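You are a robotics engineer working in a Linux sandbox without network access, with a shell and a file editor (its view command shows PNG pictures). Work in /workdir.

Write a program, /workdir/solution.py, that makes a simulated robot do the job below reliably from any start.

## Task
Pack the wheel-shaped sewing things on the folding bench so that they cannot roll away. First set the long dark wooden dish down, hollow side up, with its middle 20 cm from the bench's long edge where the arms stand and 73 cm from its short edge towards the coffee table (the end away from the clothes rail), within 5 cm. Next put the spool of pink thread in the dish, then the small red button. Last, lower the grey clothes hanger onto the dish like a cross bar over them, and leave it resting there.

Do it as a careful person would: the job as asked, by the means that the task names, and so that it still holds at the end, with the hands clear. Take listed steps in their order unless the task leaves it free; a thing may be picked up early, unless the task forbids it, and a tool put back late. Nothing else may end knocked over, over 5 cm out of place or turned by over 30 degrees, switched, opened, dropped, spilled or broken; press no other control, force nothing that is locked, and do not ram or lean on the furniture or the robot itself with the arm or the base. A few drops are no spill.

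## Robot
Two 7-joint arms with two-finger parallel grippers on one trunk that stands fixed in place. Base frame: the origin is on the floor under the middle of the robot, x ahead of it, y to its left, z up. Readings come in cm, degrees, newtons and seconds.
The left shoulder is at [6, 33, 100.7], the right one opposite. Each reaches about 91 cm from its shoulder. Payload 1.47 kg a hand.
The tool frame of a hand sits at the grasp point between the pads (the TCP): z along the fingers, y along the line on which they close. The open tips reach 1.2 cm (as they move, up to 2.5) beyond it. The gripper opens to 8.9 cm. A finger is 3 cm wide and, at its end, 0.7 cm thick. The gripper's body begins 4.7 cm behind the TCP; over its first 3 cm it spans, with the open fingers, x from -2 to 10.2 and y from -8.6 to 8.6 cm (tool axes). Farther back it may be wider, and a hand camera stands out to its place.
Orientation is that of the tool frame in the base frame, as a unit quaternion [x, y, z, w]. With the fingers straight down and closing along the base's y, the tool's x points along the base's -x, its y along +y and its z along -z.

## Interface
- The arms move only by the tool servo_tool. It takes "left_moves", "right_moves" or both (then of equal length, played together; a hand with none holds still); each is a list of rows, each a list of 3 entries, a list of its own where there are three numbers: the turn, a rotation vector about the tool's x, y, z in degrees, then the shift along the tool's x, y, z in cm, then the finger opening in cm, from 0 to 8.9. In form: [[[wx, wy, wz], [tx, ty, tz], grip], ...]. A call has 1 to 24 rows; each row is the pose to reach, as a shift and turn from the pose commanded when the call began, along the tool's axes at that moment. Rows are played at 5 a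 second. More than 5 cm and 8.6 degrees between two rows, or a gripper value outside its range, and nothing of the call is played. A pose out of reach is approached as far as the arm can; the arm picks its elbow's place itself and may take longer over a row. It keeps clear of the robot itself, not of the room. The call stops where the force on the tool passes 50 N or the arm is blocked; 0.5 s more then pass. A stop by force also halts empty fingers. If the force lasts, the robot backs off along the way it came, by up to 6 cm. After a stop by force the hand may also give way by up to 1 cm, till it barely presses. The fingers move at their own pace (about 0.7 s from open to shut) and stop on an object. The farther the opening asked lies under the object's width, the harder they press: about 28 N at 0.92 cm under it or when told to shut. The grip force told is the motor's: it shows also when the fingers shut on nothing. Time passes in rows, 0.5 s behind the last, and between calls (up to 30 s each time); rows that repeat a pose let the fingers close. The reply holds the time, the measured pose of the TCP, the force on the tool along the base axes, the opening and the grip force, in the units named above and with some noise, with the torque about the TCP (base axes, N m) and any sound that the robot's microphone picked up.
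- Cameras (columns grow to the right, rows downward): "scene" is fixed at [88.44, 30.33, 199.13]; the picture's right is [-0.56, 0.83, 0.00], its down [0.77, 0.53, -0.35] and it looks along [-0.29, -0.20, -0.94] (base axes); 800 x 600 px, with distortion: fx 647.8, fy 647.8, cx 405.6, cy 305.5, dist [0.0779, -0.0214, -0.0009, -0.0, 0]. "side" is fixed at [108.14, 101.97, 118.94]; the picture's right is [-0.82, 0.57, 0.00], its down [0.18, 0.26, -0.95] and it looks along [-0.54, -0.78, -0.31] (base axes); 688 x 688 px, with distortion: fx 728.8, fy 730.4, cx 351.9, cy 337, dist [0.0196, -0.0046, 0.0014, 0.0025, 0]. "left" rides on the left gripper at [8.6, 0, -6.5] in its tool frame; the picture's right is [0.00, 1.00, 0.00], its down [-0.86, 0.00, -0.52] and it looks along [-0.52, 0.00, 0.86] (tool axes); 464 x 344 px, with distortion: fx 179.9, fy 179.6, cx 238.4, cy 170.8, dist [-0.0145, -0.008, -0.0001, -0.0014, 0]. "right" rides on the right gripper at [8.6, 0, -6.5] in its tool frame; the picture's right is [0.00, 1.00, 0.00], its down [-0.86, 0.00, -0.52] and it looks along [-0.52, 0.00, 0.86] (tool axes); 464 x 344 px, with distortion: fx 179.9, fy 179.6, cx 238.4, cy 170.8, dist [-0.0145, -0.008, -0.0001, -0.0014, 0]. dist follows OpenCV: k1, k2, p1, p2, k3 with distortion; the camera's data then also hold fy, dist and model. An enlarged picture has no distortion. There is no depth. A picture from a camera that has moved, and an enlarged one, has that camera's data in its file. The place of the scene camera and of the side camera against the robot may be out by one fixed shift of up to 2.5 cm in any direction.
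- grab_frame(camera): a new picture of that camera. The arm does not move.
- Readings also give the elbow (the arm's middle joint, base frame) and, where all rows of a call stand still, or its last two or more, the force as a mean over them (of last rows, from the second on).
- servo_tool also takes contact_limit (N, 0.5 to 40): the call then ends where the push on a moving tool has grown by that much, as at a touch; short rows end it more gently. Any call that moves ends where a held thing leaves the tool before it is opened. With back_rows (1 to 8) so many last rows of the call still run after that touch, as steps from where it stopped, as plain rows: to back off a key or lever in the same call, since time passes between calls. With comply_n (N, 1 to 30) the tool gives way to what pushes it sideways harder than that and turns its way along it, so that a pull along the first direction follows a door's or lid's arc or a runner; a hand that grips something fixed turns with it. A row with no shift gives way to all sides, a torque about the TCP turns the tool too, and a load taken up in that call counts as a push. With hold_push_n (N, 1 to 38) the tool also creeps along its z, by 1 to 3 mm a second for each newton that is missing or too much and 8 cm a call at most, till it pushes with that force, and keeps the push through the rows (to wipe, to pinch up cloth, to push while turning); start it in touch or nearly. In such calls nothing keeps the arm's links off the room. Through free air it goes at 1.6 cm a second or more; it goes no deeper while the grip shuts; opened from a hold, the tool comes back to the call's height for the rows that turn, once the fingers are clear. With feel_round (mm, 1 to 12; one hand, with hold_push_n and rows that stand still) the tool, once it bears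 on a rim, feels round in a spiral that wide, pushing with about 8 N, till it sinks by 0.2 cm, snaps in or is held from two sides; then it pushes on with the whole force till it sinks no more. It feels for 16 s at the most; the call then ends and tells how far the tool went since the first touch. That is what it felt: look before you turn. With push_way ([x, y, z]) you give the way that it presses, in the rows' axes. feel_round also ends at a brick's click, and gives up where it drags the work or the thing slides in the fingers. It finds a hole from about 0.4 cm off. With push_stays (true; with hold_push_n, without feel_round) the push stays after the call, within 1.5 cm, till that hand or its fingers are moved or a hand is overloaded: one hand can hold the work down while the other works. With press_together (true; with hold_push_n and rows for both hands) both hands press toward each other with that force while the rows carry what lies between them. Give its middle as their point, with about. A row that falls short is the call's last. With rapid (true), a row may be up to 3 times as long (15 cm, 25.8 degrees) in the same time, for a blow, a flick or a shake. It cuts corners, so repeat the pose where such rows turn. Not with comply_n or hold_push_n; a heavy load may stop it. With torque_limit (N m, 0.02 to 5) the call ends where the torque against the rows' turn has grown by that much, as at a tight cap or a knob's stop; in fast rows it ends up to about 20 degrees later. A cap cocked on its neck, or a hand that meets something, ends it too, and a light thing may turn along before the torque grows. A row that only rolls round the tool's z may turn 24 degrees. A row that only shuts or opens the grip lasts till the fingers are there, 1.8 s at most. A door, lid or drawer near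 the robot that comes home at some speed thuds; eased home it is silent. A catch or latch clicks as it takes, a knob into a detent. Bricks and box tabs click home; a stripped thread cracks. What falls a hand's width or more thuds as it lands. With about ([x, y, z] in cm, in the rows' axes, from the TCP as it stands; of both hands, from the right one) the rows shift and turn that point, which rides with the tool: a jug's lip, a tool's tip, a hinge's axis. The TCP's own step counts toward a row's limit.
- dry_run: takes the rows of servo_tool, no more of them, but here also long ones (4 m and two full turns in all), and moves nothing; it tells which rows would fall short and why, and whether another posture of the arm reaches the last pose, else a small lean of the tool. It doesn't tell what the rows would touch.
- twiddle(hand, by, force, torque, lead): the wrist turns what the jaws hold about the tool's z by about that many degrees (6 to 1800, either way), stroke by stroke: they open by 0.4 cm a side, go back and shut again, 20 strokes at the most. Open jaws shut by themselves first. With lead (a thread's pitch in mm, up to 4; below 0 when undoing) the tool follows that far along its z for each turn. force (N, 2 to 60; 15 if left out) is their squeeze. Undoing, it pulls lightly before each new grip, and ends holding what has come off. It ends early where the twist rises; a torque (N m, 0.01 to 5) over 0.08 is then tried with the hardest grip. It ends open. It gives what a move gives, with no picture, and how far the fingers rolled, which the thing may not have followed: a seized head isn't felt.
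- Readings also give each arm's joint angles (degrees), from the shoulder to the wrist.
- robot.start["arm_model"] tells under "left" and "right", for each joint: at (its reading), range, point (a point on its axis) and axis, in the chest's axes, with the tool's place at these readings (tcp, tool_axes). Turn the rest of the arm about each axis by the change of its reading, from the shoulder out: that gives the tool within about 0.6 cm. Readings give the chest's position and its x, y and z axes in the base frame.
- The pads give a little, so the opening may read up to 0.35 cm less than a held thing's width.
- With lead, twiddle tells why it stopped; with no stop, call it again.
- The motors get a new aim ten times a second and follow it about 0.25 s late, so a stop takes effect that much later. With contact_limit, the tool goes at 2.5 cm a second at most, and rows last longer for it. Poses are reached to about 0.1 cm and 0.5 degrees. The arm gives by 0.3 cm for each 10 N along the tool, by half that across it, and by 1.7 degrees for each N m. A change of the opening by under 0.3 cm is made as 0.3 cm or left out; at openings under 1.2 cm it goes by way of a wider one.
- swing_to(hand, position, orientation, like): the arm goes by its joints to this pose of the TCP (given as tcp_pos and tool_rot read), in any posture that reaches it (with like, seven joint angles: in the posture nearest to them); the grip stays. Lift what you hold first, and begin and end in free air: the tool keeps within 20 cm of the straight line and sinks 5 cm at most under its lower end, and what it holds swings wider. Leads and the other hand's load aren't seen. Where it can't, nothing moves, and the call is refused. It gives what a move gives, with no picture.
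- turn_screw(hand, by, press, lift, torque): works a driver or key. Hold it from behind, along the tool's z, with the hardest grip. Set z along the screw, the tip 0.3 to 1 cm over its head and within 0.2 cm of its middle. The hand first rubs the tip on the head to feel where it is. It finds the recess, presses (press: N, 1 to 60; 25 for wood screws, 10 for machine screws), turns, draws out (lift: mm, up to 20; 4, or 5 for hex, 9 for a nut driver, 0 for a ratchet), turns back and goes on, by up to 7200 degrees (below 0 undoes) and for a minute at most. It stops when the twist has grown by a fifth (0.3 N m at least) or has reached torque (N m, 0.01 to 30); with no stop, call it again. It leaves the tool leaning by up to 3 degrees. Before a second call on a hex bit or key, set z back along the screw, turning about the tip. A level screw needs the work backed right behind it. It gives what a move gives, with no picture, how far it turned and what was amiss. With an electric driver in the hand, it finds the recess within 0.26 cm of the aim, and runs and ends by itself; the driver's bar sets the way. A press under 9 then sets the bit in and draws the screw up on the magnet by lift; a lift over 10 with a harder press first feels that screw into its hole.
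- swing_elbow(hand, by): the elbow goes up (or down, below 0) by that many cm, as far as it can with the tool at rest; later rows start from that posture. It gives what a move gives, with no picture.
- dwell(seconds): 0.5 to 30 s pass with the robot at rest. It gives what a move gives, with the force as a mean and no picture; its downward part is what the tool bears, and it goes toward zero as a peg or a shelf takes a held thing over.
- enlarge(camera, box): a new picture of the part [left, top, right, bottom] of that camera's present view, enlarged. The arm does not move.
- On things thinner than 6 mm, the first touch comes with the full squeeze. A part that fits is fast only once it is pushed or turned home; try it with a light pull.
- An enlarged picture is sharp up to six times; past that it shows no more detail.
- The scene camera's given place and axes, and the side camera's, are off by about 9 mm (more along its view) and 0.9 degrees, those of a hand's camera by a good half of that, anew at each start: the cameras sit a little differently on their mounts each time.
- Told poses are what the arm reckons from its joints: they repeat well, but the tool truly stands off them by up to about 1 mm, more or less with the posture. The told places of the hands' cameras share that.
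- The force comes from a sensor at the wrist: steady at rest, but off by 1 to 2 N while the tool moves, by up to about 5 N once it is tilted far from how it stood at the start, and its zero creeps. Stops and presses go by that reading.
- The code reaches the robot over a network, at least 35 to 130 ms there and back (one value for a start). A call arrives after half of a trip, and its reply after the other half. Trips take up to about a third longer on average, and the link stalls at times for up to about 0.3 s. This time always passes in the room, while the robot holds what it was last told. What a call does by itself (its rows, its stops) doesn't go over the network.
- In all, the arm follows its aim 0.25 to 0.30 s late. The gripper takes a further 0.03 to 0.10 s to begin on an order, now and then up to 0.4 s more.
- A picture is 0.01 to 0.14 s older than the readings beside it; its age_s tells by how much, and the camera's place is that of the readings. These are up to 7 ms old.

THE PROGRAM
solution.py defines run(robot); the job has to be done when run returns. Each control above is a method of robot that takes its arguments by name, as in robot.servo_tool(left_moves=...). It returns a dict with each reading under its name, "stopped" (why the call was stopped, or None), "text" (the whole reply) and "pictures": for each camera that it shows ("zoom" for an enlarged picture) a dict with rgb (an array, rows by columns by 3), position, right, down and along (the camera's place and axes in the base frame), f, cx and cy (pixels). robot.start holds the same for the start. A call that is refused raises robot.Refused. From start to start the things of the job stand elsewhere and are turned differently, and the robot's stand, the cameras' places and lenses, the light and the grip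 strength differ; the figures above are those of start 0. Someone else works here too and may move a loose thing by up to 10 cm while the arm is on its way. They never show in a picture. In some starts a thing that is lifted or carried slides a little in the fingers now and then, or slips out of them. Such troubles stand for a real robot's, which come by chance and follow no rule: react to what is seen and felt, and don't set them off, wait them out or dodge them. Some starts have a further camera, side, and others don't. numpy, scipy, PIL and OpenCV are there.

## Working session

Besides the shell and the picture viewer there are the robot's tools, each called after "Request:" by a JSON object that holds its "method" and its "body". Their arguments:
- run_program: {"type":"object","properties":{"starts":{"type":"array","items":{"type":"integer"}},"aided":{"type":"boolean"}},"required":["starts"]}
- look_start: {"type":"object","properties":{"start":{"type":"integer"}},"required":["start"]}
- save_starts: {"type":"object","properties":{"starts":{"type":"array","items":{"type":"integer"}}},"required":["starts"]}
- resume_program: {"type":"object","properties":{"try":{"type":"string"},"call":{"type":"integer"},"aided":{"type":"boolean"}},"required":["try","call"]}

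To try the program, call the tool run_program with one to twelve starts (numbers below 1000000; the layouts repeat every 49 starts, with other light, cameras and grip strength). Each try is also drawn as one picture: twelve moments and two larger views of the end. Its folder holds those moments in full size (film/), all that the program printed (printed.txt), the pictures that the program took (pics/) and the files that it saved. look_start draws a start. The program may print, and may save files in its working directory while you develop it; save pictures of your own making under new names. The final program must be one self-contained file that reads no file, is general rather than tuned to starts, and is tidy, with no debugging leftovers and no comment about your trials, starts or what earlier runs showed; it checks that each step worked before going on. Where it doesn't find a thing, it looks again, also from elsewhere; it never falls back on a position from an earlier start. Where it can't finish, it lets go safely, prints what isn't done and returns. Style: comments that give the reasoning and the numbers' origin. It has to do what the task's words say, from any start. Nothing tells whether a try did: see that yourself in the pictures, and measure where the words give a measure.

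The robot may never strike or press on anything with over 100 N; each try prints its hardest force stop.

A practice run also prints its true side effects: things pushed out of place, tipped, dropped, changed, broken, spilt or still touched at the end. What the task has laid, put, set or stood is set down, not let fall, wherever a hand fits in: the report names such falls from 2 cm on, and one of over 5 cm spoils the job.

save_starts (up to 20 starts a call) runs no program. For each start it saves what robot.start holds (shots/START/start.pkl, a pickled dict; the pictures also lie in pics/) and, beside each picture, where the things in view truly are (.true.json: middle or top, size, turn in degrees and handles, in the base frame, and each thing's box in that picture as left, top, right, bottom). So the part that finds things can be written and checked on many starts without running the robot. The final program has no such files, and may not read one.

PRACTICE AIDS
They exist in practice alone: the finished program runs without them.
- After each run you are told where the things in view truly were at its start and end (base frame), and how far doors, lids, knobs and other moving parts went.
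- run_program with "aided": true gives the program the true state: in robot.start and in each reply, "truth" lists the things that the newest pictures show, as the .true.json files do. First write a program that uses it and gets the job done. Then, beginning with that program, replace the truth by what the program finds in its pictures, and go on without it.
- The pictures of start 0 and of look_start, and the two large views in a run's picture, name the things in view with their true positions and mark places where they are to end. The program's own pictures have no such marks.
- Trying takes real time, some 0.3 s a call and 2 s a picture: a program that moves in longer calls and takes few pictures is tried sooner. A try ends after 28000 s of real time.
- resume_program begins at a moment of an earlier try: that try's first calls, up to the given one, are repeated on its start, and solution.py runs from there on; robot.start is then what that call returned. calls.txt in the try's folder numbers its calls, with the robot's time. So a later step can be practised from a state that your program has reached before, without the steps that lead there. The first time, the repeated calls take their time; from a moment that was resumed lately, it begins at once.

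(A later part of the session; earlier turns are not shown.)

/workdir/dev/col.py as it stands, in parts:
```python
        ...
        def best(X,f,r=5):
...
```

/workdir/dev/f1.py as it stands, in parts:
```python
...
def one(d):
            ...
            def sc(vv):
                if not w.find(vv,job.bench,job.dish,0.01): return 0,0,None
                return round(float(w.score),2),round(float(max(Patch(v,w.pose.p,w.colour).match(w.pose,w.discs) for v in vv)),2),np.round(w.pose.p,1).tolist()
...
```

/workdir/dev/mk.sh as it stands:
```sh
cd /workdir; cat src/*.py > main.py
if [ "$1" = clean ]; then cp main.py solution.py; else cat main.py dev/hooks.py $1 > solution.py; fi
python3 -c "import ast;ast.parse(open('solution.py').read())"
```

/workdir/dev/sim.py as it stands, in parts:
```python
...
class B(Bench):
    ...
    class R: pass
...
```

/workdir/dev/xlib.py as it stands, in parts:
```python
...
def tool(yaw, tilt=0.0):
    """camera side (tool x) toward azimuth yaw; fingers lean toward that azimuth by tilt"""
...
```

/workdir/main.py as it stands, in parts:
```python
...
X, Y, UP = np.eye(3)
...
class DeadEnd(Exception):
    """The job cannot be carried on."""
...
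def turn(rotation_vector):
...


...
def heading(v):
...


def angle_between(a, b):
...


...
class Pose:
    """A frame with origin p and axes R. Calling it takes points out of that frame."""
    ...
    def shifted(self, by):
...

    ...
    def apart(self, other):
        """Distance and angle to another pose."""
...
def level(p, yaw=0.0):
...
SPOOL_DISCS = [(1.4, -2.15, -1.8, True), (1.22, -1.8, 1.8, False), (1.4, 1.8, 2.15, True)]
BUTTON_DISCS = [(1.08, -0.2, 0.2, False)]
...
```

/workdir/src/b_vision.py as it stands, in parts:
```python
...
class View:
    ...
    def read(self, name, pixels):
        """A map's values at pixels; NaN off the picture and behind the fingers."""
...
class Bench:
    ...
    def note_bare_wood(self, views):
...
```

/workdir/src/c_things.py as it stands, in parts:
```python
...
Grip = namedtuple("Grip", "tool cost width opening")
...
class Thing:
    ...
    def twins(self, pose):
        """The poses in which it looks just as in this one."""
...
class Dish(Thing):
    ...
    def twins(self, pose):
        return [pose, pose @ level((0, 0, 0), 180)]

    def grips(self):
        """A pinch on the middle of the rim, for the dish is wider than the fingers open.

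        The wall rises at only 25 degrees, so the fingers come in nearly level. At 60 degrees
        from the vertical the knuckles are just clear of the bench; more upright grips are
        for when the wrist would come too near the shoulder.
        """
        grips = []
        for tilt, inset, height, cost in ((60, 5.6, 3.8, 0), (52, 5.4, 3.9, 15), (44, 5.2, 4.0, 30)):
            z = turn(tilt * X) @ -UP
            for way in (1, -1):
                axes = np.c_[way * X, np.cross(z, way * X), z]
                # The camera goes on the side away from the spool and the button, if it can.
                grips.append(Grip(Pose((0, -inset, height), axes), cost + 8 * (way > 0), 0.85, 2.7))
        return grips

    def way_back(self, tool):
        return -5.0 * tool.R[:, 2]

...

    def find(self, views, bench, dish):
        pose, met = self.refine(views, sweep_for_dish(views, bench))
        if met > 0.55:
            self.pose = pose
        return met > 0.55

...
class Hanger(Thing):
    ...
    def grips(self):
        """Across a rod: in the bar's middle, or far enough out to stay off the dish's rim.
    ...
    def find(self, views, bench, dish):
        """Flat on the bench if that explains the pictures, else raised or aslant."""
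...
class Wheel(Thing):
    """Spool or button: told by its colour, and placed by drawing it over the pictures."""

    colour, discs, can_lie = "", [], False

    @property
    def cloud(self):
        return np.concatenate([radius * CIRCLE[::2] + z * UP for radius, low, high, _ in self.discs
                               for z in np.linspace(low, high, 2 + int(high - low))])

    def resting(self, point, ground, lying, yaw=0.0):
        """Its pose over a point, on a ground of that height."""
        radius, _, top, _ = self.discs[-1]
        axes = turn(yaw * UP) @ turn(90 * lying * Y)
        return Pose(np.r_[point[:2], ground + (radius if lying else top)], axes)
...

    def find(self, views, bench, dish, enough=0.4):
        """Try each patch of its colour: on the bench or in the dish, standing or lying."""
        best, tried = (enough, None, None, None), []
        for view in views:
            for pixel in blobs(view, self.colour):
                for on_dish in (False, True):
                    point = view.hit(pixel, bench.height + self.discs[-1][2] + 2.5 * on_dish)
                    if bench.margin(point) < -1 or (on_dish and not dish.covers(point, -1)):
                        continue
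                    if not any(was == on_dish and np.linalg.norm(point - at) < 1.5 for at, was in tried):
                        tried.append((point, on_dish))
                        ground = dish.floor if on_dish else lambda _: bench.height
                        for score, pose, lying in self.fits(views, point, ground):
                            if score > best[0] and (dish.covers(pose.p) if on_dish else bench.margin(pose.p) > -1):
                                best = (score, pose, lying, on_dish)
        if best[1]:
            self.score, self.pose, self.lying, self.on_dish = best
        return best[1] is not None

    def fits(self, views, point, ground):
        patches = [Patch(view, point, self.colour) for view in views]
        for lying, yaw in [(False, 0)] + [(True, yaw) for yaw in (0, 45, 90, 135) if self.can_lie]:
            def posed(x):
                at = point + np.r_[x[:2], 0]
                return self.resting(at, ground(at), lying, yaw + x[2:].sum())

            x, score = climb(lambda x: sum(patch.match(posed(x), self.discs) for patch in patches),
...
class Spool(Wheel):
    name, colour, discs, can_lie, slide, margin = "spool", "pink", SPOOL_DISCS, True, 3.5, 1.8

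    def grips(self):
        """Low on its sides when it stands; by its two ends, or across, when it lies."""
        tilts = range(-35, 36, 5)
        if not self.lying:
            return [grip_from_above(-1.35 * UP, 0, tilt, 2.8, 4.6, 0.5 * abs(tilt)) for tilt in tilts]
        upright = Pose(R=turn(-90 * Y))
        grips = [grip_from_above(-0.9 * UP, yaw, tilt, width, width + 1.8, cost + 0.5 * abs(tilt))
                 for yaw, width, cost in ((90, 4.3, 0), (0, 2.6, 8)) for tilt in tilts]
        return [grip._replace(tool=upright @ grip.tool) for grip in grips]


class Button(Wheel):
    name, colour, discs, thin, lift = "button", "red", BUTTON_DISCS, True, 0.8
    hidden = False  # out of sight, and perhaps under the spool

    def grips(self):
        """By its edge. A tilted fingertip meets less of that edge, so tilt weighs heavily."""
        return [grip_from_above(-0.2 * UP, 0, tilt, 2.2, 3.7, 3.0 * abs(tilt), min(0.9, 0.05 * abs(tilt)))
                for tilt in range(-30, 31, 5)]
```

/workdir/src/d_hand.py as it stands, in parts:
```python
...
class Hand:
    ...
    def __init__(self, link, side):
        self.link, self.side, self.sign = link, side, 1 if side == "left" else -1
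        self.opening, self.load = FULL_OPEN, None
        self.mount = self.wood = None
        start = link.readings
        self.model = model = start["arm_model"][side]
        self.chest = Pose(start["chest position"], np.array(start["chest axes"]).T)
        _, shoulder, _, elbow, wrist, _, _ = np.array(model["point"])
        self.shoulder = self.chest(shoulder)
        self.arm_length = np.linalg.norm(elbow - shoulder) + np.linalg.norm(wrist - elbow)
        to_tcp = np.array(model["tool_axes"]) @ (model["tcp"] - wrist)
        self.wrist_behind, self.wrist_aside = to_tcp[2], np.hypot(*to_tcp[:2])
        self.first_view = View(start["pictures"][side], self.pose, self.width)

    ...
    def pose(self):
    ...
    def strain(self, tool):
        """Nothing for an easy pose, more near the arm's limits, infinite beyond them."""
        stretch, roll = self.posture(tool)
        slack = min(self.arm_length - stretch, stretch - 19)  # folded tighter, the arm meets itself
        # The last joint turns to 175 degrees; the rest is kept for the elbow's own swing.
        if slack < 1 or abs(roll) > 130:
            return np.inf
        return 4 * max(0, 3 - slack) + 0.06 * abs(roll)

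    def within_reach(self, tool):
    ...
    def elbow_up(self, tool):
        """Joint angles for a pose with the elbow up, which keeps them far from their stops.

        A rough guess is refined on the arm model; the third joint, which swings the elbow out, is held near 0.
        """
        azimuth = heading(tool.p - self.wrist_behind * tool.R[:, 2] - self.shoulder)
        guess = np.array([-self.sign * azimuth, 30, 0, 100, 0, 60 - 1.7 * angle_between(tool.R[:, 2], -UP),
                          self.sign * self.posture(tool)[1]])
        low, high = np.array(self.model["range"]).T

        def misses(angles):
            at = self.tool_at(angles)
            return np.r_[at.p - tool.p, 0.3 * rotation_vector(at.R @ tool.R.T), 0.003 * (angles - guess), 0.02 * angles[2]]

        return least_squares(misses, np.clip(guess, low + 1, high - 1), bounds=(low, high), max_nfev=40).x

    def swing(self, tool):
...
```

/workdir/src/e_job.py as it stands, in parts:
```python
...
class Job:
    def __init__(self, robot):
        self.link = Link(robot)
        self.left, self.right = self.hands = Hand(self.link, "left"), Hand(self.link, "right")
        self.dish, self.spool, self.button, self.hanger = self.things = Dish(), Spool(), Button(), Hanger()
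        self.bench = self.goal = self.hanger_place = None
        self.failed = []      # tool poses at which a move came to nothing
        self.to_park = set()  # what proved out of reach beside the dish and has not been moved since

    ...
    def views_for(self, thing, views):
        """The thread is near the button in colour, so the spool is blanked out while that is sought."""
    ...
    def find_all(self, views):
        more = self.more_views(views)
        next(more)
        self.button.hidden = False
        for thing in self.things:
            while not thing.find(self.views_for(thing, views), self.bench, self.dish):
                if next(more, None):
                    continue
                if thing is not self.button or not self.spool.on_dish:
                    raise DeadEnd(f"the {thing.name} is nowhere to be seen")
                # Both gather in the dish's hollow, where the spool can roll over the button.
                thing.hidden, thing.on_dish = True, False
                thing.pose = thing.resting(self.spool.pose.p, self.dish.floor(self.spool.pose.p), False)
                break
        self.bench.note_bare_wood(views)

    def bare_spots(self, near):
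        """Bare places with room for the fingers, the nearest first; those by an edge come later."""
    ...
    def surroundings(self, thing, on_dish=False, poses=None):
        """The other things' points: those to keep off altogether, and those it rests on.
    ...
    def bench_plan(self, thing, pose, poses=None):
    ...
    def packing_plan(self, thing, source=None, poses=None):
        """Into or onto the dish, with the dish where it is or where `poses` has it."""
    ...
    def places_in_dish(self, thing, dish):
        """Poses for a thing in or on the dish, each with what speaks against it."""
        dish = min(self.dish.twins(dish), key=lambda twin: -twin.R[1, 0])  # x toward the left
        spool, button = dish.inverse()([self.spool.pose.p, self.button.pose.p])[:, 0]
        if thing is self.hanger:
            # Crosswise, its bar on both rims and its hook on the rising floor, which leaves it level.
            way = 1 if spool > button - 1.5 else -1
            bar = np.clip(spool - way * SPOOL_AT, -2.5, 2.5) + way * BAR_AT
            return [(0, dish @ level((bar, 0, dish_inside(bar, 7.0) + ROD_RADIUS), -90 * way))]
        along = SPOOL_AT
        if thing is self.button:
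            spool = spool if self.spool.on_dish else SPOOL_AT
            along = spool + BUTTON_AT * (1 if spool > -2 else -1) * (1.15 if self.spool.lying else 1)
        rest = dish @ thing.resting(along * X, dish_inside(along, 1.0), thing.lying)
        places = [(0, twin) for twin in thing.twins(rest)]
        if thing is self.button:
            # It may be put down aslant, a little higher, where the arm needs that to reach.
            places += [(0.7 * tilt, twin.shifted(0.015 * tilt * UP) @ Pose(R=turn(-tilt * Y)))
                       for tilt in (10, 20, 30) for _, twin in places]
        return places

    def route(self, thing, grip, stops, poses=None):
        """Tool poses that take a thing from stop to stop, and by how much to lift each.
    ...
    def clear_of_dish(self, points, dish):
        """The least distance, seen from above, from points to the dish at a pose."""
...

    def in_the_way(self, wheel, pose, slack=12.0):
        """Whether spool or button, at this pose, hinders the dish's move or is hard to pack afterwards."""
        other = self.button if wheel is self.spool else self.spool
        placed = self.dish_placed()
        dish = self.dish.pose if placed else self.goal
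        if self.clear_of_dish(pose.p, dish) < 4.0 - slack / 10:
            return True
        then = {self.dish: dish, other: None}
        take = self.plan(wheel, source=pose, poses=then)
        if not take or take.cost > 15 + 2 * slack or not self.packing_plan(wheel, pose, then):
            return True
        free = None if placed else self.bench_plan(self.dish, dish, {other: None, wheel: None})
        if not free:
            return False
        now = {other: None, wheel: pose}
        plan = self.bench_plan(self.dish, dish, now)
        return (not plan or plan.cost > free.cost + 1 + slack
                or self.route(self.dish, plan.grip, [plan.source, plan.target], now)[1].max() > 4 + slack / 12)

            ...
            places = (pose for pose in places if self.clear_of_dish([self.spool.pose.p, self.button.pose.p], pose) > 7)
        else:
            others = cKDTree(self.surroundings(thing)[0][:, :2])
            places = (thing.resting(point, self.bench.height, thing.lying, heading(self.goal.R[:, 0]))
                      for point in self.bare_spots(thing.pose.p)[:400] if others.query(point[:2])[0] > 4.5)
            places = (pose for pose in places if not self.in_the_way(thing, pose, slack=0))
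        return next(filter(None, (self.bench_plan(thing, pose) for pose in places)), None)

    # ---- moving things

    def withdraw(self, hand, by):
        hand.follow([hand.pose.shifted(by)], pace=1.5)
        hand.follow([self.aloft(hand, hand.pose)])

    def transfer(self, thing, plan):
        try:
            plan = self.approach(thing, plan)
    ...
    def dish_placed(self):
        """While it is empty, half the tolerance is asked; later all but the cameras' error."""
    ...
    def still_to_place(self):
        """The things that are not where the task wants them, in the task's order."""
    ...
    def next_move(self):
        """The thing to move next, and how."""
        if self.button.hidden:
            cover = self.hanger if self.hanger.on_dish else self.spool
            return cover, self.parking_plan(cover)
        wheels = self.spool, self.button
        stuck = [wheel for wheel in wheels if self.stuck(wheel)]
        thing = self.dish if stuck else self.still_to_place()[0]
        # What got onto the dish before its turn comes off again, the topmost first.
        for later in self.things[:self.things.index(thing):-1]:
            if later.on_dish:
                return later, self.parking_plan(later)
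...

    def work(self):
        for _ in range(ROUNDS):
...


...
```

```bash
cd /workdir && python3 - <<'E'
p='src/c_things.py'; s=open(p).read()
s=s.replace('''    hidden = False  # out of sight, and perhaps under the spool
''','')
s=s.replace('''    colour, discs, can_lie = "", [], False
''','''    colour, discs, can_lie = "", [], False
    enough = 0.0  # the least sum of matches over the views that counts as a find
    missed = 0    # for how many rounds it has been out of sight
''')
s=s.replace("    def find(self, views, bench, dish, enough=0.4):","    def find(self, views, bench, dish):").replace("best, tried = (enough, None","best, tried = (self.enough, None")
s=s.replace('''            self.score, self.pose, self.lying, self.on_dish = best
        return best[1] is not None
''','''            self.score, self.pose, self.lying, self.on_dish = best
            self.missed = 0
        return best[1] is not None

    def give_up_sight(self, bench, dish):
        """Only the dish, or what is in it, can hide it. Count it as under the dish's left end,
        so that the dish is emptied and moved by its whole length."""
        self.missed, self.on_dish, self.lying = self.missed + 1, False, self.can_lie
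        self.pose = self.resting(dish.leftward(dish.pose)(15 * X), bench.height, self.lying)
''')
s=s.replace('''    name, colour, discs, can_lie, slide, margin = "spool", "pink", SPOOL_DISCS, True, 3.5, 1.8
''','''    name, colour, discs, can_lie, slide, margin = "spool", "pink", SPOOL_DISCS, True, 3.5, 1.8
    enough = 1.1  # two views' worth, for in one view the button beside a glare looks much like it
''')
s=s.replace('''    name, colour, discs, thin, lift = "button", "red", BUTTON_DISCS, True, 0.8
''','''    name, colour, discs, thin, lift = "button", "red", BUTTON_DISCS, True, 0.8
    enough = 0.4  # one view's worth, for glare or the spool may blank it in the others
''')
s=s.replace("min(0.9, 0.05 * abs(tilt))","min(1.1, 0.075 * abs(tilt))")
s=s.replace('''        return [pose, pose @ level((0, 0, 0), 180)]

''','''        return [pose, pose @ level((0, 0, 0), 180)]

    def leftward(self, pose):
        """The twin whose x points to the robot's left."""
        return max(self.twins(pose), key=lambda twin: twin.R[1, 0])

''')
s=s.replace('''                grips.append(Grip(Pose((0, -inset, height), axes), cost + 8 * (way > 0), 0.85, 2.7))
        return grips
''','''                grips.append(Grip(Pose((0, -inset, height), axes), cost + 8 * (way > 0), 0.85, 2.7))
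        # Where something has rolled under the rim's middle: 5.5 cm along the rim's arc, whose centre is 39 cm up.
        arcs = [Pose(39 * UP, turn(angle * Y)) @ Pose(-39 * UP) for angle in (9, -9)]
        return grips + [grip._replace(tool=arc @ grip.tool, cost=grip.cost + 35) for grip in grips[:4] for arc in arcs]
''')
open(p,'w').write(s)

p='src/d_hand.py'; s=open(p).read()
s=s.replace('''        self.mount = self.wood = None
''','''        self.mount = self.wood = None
        self.postures = {}
''')
s=s.replace('''        return 4 * max(0, 3 - slack) + 0.06 * abs(roll)
''','''        cost = 4 * max(0, 3 - slack) + 0.06 * abs(roll)
        if angle_between(tool.R[:, 2], -UP) > 40:
            # With the fingers nearly in line with the forearm, the wrist's two rolls run far from that estimate.
            fifth, _, last = abs(self.elbow_up(tool)[4:])
            cost += 0.3 * max(0, fifth - 50) + 1.5 * max(0, last - 120)
        return cost
''')
s=s.replace('''        azimuth = heading(tool.p - self.wrist_behind * tool.R[:, 2] - self.shoulder)
        guess''','''        key = tuple(np.r_[tool.p, 50 * tool.R.ravel()].round())
        if key in self.postures:
            return self.postures[key]
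        azimuth = heading(tool.p - self.wrist_behind * tool.R[:, 2] - self.shoulder)
        guess''')
s=s.replace('''        return least_squares(misses, np.clip(guess, low + 1, high - 1), bounds=(low, high), max_nfev=40).x
''','''        self.postures[key] = least_squares(misses, np.clip(guess, low + 1, high - 1), bounds=(low, high), max_nfev=40).x
        return self.postures[key]
''')
open(p,'w').write(s)

p='src/e_job.py'; s=open(p).read()
a=s.index("        self.button.hidden = False\n"); b=s.index("        self.bench.note_bare_wood(views)\n\n    def bare_spots")
s=s[:a]+'''        for thing in self.things:
            while not thing.find(self.views_for(thing, views), self.bench, self.dish):
                if next(more, None):
                    continue
                # Emptying the dish and moving it aside take up to four moves, and a setback may come between.
                if not isinstance(thing, Wheel) or thing.missed > 4:
                    raise DeadEnd(f"the {thing.name} is nowhere to be seen")
                thing.give_up_sight(self.bench, self.dish)
                break
'''+s[b:]
s=s.replace('''        dish = min(self.dish.twins(dish), key=lambda twin: -twin.R[1, 0])  # x toward the left
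''','''        dish = self.dish.leftward(dish)
''')
a=s.index("    def in_the_way("); b=s.index("    # ---- moving things")
s=s[:a]+'''    def dish_plan(self, stuck, poses=None):
        """To its place; or, to free stuck wheels, leftward along the bare strip of the bench."""
        places = [self.goal]
        if stuck:
            places = (self.goal @ Pose((along, 2, 0)) for along in range(15, 55, 5))
            places = (pose for pose in places if self.clear_of_dish([wheel.pose.p for wheel in stuck], pose) > 7)
        return next(filter(None, (self.bench_plan(self.dish, pose, poses) for pose in places)), None)

    def in_the_way(self, wheel, pose, stuck=(), slack=12.0):
        """Whether spool or button, at this pose, is hard to pack or hinders the dish's next move.

        A wheel is left where it is with some `slack`, but is put only where none is needed.
        """
        other = self.button if wheel is self.spool else self.spool
        stays, room = self.dish_placed() and not stuck, 4.0 - slack / 10
        then = {self.dish: self.dish.pose if stays else self.goal, other: None}
        if self.clear_of_dish(pose.p, then[self.dish]) < room:
            return True
        take = self.plan(wheel, source=pose, poses=then)
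        if not take or take.cost > 15 + 2 * slack or not self.packing_plan(wheel, pose, then):
            return True
        free = None if stays else self.dish_plan(stuck, {other: None, wheel: None})
        if not free:
            return False
        now = {other: None, wheel: pose}
        plan = self.bench_plan(self.dish, free.target, now)
        return (not plan or plan.cost > free.cost + 1 + slack or self.clear_of_dish(pose.p, free.target) < room
                or self.route(self.dish, plan.grip, [plan.source, plan.target], now)[1].max() > 4 + slack / 12)

    def is_stuck(self, wheel):
        """Whether it lies so near the dish that the fingers cannot get at it."""
        if wheel.missed or wheel.on_dish or self.clear_of_dish(wheel.pose.p, self.dish.pose) > 8:
            return wheel.missed > 0
        other = self.button if wheel is self.spool else self.spool
        now, freed = self.plan(wheel, poses={other: None}), self.plan(wheel, poses={other: None, self.dish: None})
        # A dish that is at its place is not moved again just to spare a tight grip.
        return freed is not None and (not now or now.cost > freed.cost + 45 * (1 + self.dish_placed()))

    def parking_plan(self, thing, stuck=()):
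        """For a wheel or the hanger, to a place on the bench where it is out of the way; or None."""
        if not self.plan(thing):
            return None
        if thing is self.hanger:
            # Where it lay at first, or nearer the robot, where the arm has more reach to spare.
            places = (self.hanger_place.shifted(-nearer * self.bench.frame.R[:, 0]) for nearer in (0, 2, 4))
            places = (pose for pose in places if pose.apart(thing.pose)[0] > 1.5 and self.packing_plan(thing, pose))
        else:
            others = cKDTree(self.surroundings(thing)[0][:, :2])
            places = (thing.resting(point, self.bench.height, thing.lying, heading(self.goal.R[:, 0]))
                      for point in self.bare_spots(thing.pose.p)[:400] if others.query(point[:2])[0] > 4.5)
            places = (pose for pose in places if not self.in_the_way(thing, pose, stuck, slack=0))
        return next(filter(None, (self.bench_plan(thing, pose) for pose in places)), None)

'''+s[b:]
a=s.index("        if self.button.hidden:"); b=s.index("    def work(self):")
s=s[:a]+'''        stuck = [wheel for wheel in self.wheels if self.is_stuck(wheel)]
        free = [wheel for wheel in self.wheels if wheel not in stuck]
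        self.to_park.update(stuck if self.dish_placed() else [])
        # Any other stuck wheel comes free as the dish goes to its place.
        stuck = [wheel for wheel in stuck
                 if wheel in self.to_park or not wheel.missed and self.in_the_way(wheel, wheel.pose)]
        thing = self.dish if stuck else self.still_to_place()[0]
        # What got onto the dish before its turn comes off again, the topmost first.
        for later in self.things[:self.things.index(thing):-1]:
            if later.on_dish:
                return later, self.parking_plan(later, stuck)
        if thing is not self.dish:
            return thing, self.packing_plan(thing) or self.parking_plan(thing)
        for wheel in free:
            if wheel in self.to_park or self.in_the_way(wheel, wheel.pose, stuck):
                if plan := self.parking_plan(wheel, stuck):
                    return wheel, plan
        return thing, self.dish_plan(stuck)

'''+s[b:]
s=s.replace('''        self.bench = self.goal = self.hanger_place = None
''','''        self.wheels = self.spool, self.button
        self.bench = self.goal = self.hanger_place = None
''')
open(p,'w').write(s)
E
sh dev/mk.sh; sed -i 's/if not w.find(vv,job.bench,job.dish,0.01)/w.enough=0.01\n                if not w.find(vv,job.bench,job.dish)/' dev/f1.py; time python3 dev/sim.py
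```

```text
0 X65 sl:1,t0/0,l1 bl:3,t0/0,l1 Dl:12,t60/60,l4 Sl:9,t5/5,l6 Bl:42,t0/10,l7 Hr:20,t0/0,l13
1 X60 sl:3,t0/0,l3 Dl:13,t60/60,l4 Sr:14,t15/15,l6 Bl:25,t0/0,l7 Hr:20,t0/0,l13
2 X60 Dl:31,t60/60,l4 Sl:13,t0/0,l7 Br:9,t0/0,l7 Hr:18,t0/0,l13
3 X60 bl:1,t0/0,l1 Dl:22,t60/60,l4 Sl:3,t0/0,l6 Bl:18,t0/0,l7 Hr:20,t0/0,l13
4 X65 sr:22,t10/10,l3 bl:16,t0/0,l1 Dl:15,t60/60,l4 Sr:11,t20/20,l6 Br:27,t0/20,l7 Hr:20,t0/0,l13
5 X65 sl:2,t0/0,l1 Dl:25,t60/60,l4 Sl:11,t5/5,l6 Br:25,t0/10,l7 Hr:20,t0/0,l13
6 X65 sl:5,t0/0,l3 Dl:19,t60/60,l4 Sl:10,t10/10,l6 Br:40,t0/20,l7 Hr:20,t0/0,l13
7 X70 sr:11,t20/20,l1 Dl:13,t60/60,l4 Sl:13,t20/20,l6 Br:39,t0/30,l8 Hr:35,t0/0,l13
8 X60 sr:1,t0/0,l1 Dl:22,t60/60,l4 Sr:14,t25/25,l6 Bl:9,t0/0,l7 Hr:18,t0/0,l13
9 X60 sr:1,t0/0,l1 Dl:17,t60/60,l4 Sr:12,t20/20,l6 Br:16,t0/0,l7 Hr:17,t0/0,l13
10 X65 sl:1,t0/0,l1 Dl:16,t60/60,l4 Sr:9,t15/15,l7 Bl:49,t0/30,l7 Hr:20,t0/0,l13
11 X60 br:22,t5/5,l1 Dl:18,t60/60,l4 Sr:6,t5/5,l6 Br:19,t0/0,l7 Hr:17,t0/0,l13
12 X65 sr:3,t5/5,l1 bl:17,t5/5,l1 Dl:12,t60/60,l4 Sl:12,t5/5,l6 Bl:42,t0/10,l7 Hr:20,t0/0,l13
13 X70 br:49,t15/15,l1 Dl:13,t60/60,l4 Sl:11,t20/20,l7 Br:46,t0/30,l7 Hr:44,t15/15,l13
14 X65 sr:2,t0/0,l1 bl:26,t0/0,l1 Dl:15,t60/60,l4 Sl:10,t5/5,l6 Bl:40,t0/10,l7 Hr:20,t0/0,l13
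15 X60 sr:1,t0/0,l1 Dl:15,t60/60,l4 Sr:11,t20/20,l6 Bl:9,t0/0,l7 Hr:17,t0/0,l13
16 X60 sl:11,t5/5,l1,3s Dl:14,t60/60,l4 Sl:5,t0/0,l7 Bl:13,t0/0,l7 Hr:19,t0/0,l13
17 X65 sl:1,t0/0,l1 Dl:21,t60/60,l4 Sl:15,t10/10,l7 Bl:49,t0/30,l8 Hr:20,t0/0,l13
18 X60 sr:10,t0/0,l2,4s bl:0,t0/0,l1 Dl:22,t60/60,l4 Sr:8,t15/15,l6 Bl:22,t0/0,l7 Hr:17,t0/0,l13
19 X65 bl:23,t5/5,l1 Dl:12,t60/60,l4 Sl:4,t5/5,l6 Bl:38,t0/10,l7 Hr:20,t0/0,l13
20 X65 sr:6,t10/10,l1 Dl:14,t60/60,l4 Sr:11,t20/20,l6 Br:38,t0/20,l8 Hr:20,t0/0,l13
21 X65 sr:21,t35/35,l1 br:49,t5/5,l1 Dl:15,t60/60,l4 Sl:12,t20/20,l6 Br:35,t0/20,l7 Hr:20,t0/0,l13
22 X65 sr:2,t0/0,l1 bl:39,t5/5,l6 Dl:14,t60/60,l4 Sl:10,t10/10,l6 Bl:44,t0/10,l7 Hr:20,t0/0,l13
23 X65 Dl:12,t60/60,l4 Sl:6,t10/10,l6 Bl:36,t0/10,l7 Hr:20,t0/0,l13
24 X70 br:36,t10/10,l1 Dr:35,t60/60,l4 Sl:13,t20/20,l7 Br:39,t0/20,l7 Hr:54,t20/20,l13
25 X65 Dl:23,t60/60,l4 Sl:4,t5/5,l6 Bl:40,t0/10,l7 Hr:20,t0/0,l13
26 X65 sr:4,t5/5,l1 br:25,t5/5,l1 Dl:13,t60/60,l4 Sl:10,t15/15,l6 Bl:52,t0/10,l7 Hr:20,t0/0,l13
27 X70 sr:8,t15/15,l1 bl:44,t5/5,l3 Dl:14,t60/60,l4 Sl:13,t15/15,l6 Bl:55,t0/30,l8 Hr:27,t0/0,l13
28 X60 sr:5,t5/5,l1 bl:14,t0/0,l1 Dl:13,t60/60,l4 Sl:5,t5/5,l6 Bl:20,t0/0,l7 Hr:20,t0/0,l13
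29 X70 sl:15,t25/25,l1 bl:18,t5/5,l1 Dl:12,t60/60,l4 Sl:9,t15/15,l6 Bl:53,t0/30,l8 Hr:33,t0/0,l13
30 X65 br:1,t0/0,l1 Dl:17,t60/60,l4 Sl:6,t10/10,l7 Br:39,t0/10,l7 Hr:20,t0/0,l13
31 X65 Dl:14,t60/60,l4 Sr:10,t20/20,l6 Br:27,t0/20,l7 Hr:20,t0/0,l13
32 X70 sr:14,t25/25,l1 bl:5,t0/0,l1 Dl:15,t60/60,l4 Sl:11,t20/20,l7 Bl:59,t0/30,l7 Hr:33,t0/0,l13
33 X70 sr:8,t10/10,l1 br:76,t20/20,l2 Dl:18,t60/60,l4 Sl:13,t15/15,l6 Bl:59,t0/30,l7 Hr:54,t20/20,l13
34 X65 sr:4,t0/0,l1 br:10,t0/0,l6 Dl:16,t60/60,l4 Sl:12,t10/10,l6 Br:32,t0/10,l8 Hr:20,t0/0,l13
35 X60 br:5,t0/0,l6 Dl:18,t60/60,l4 Sr:5,t10/10,l6 Br:17,t0/0,l7 Hr:17,t0/0,l13
real	1m53.422s
user	1m53.422s
sys	0m0.132s
```

```bash
cd /workdir && ls && wc -l src/*.py solution.py && cat dev/mk.sh && cat dev/hooks.py
```

```text
dev
main.py
pics
runs
shots
solution.py
src
start0
   219 src/a_geometry.py
   341 src/b_vision.py
   243 src/c_things.py
   165 src/d_hand.py
   516 src/e_job.py
  1566 solution.py
  3050 total
cd /workdir; cat src/*.py > main.py
if [ "$1" = clean ]; then cp main.py solution.py; else cat main.py dev/hooks.py $1 > solution.py; fi
python3 -c "import ast;ast.parse(open('solution.py').read())"


# ===== development hooks =====
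import pickle as _pk, time as _tm, traceback as _tb
_LOG=[]; _BRIEF=[]
def _f(p): return np.round(p,2).tolist()
def _truth(job,name):
    return next((t for t in _J[2] if name in t['name']),None)
def _desc(job,t):
    if t.pose is None: return t.name+' None'
    p=t.pose((0,10.75,0)) if t.name=='hanger' else t.pose.p
    s=f"{t.name} {_f(p)} yaw {heading(t.pose.R[:,0 if not getattr(t,'lying',0) else 2]):.1f}"
    if t.name=='hanger': s+=f' tilt {angle_between(t.pose.R[:,2],UP):.1f} raised {t.raised}'
    if t.on_dish: s+=' ON'
    if getattr(t,'lying',0): s+=' LYING'
    if hasattr(t,'score'): s+=f' sc {t.score:.2f}'
    tr=_truth(job,t.name)
    if tr: s+=f" | err {_f(p[:2]-tr['centre'][:2])} z {tr['centre'][2]} yaw {tr['yaw']} tilt {tr['tilt']}"
    return s
def _wrap(cls,name,after):
    old=getattr(cls,name)
    def new(self,*a,**k):
        t=_tm.process_time(); r=old(self,*a,**k); after(self,r,_tm.process_time()-t,*a,**k); return r
    setattr(cls,name,new)
_N=[0]; _SEEN={}
def _call(self,r,dt,control,**k):
    _N[0]+=1
    for t in r.get('truth',[]):
        if 'centre' in t and t['name'] in ('wooden dish','thread spool','button','clothes hanger'):
            o=_SEEN.get(t['name']); j=_J[0]
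            held=_J[1] is not None and _J[1].name in t['name'] and any(h.load for h in j.hands)
            if o and not held and (np.linalg.norm(np.subtract(o['centre'],t['centre']))>0.25 or abs(o['tilt']-t['tilt'])>3): print(f"      ~~ {t['name']} {o['centre']} yaw {o['yaw']} tilt {o['tilt']} -> {t['centre']} yaw {t['yaw']} tilt {t['tilt']}")
            _SEEN[t['name']]=t
    if control=='grab_frame':
        c=k['camera']; P=r['pictures'][c]
        _LOG.append(dict(n=_N[0],side=c,jpg=cv2.imencode('.png',P['rgb'])[1],pic={a:b for a,b in P.items() if a!='rgb'},p=self.readings[c+'_tcp_pos'],q=self.readings[c+'_tool_rot'],w=self.readings[c+'_grip_width'],truth=r.get('truth')))
        if 'truth' in r: _J[2]=r['truth']
        print(f'   #{_N[0]} pic {c}'); return
    if 'truth' in r: _J[2]=r['truth']
    h=k.get('hand') or ('left' if 'left_moves' in k else 'right'); L=self.readings
    R=Rotation.from_quat(L[h+'_tool_rot']).as_matrix()
    ex=''
    job=_J[0]; hd=job.left if h=='left' else job.right
    if hd.load and 'truth' in r and _J[1]:
        tr=_truth(job,_J[1].name)
        if tr: ex=f" held {_f(hd.pose.inverse()(tr['centre']))} tilt {tr['tilt']}"
    print(f"   #{_N[0]} t{L['time_s']} {control[:5]} {h} {L[h+'_tcp_pos']} yaw {heading(R[:,0]):.0f} tilt {angle_between(R[:,2],-UP):.0f} F{L[h+'_contact_force']} w{L[h+'_grip_width']} q{[round(a) for a in L[h+'_joint angles']]}{ex} {(r['stopped'] or '')[:90]}")
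_J=[None,None,[]]
_wrap(Link,'call',_call)
_wrap(Job,'find_all',lambda s,r,dt,*a:print(f'FOUND ({dt:.1f}s)\n  '+'\n  '.join(_desc(s,t) for t in s.things)))
_wrap(Job,'survey',lambda s,r,dt:print(f'BENCH ({dt:.1f}s)',_f(s.bench.frame.p),round(heading(s.bench.frame.R[:,0]),2),'goal',_f(s.goal.p),[(_f(h.mount.p),_f(rotation_vector(h.mount.R))) for h in s.hands]))
_wrap(Job,'touch_bench',lambda s,r,dt:print('TOUCH',round(r,2),'stereo',s.bench.height))
def _nm(s,r,dt):
    t,p=r; _J[1]=t; on=p and (p.on_dish or (t is s.dish and p.target.apart(s.goal)[0]<1))
    if p: a=p.source@p.grip.tool; b=p.target@p.grip.tool; print(f'PLAN ({dt:.1f}s) {t.name} {p.hand.side} cost {p.cost:.0f} from {_f(a.p)} yaw {heading(a.R[:,0]):.0f} tilt {angle_between(a.R[:,2],-UP):.0f} to {_f(b.p)} yaw {heading(b.R[:,0]):.0f} tilt {angle_between(b.R[:,2],-UP):.0f} on {on}')
    _BRIEF.append(t.name[0].upper() if on else t.name[0])
_wrap(Job,'next_move',_nm)
_wrap(Job,'check',lambda s,r,dt,t,*a:print('  CHECK',_desc(s,t)))
_oa=Job.aim
def _aim(s,t,h,tg):
    g=h.load; r=_oa(s,t,h,tg); print('  AIM shift',_f(r.p-tg.p),'grip change',_f(h.load.tool.apart(g.tool))); return r
Job.aim=_aim
_osnap=snap
def snap(views,pose,shape,*a,**k):
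    r=_osnap(views,pose,shape,*a,**k); print(f'    snap {len(shape.points)} met {r[1]:.2f} shift {_f(r[0].apart(pose))}'); return r
_oi=Job.__init__
def _init(s,robot): _oi(s,robot); _J[0]=s
Job.__init__=_init
_os=Setback.__init__
def _si(s,m): _os(s,m); _BRIEF.append('['+m[:70]+']')
Setback.__init__=_si
_run=run
def run(robot):
    import sys,io,contextlib
    buf=io.StringIO()
    try:
        with contextlib.redirect_stdout(buf): _run(robot)
    except Exception: buf.write(_tb.format_exc()); raise
    finally:
        open('log.txt','w').write(buf.getvalue())
        _pk.dump((dict(robot.start),_LOG),open('views.pkl','wb'))
        print(' '.join(_BRIEF),'=>',buf.getvalue().strip().split('\n')[-1].split(':')[0][:200])
```

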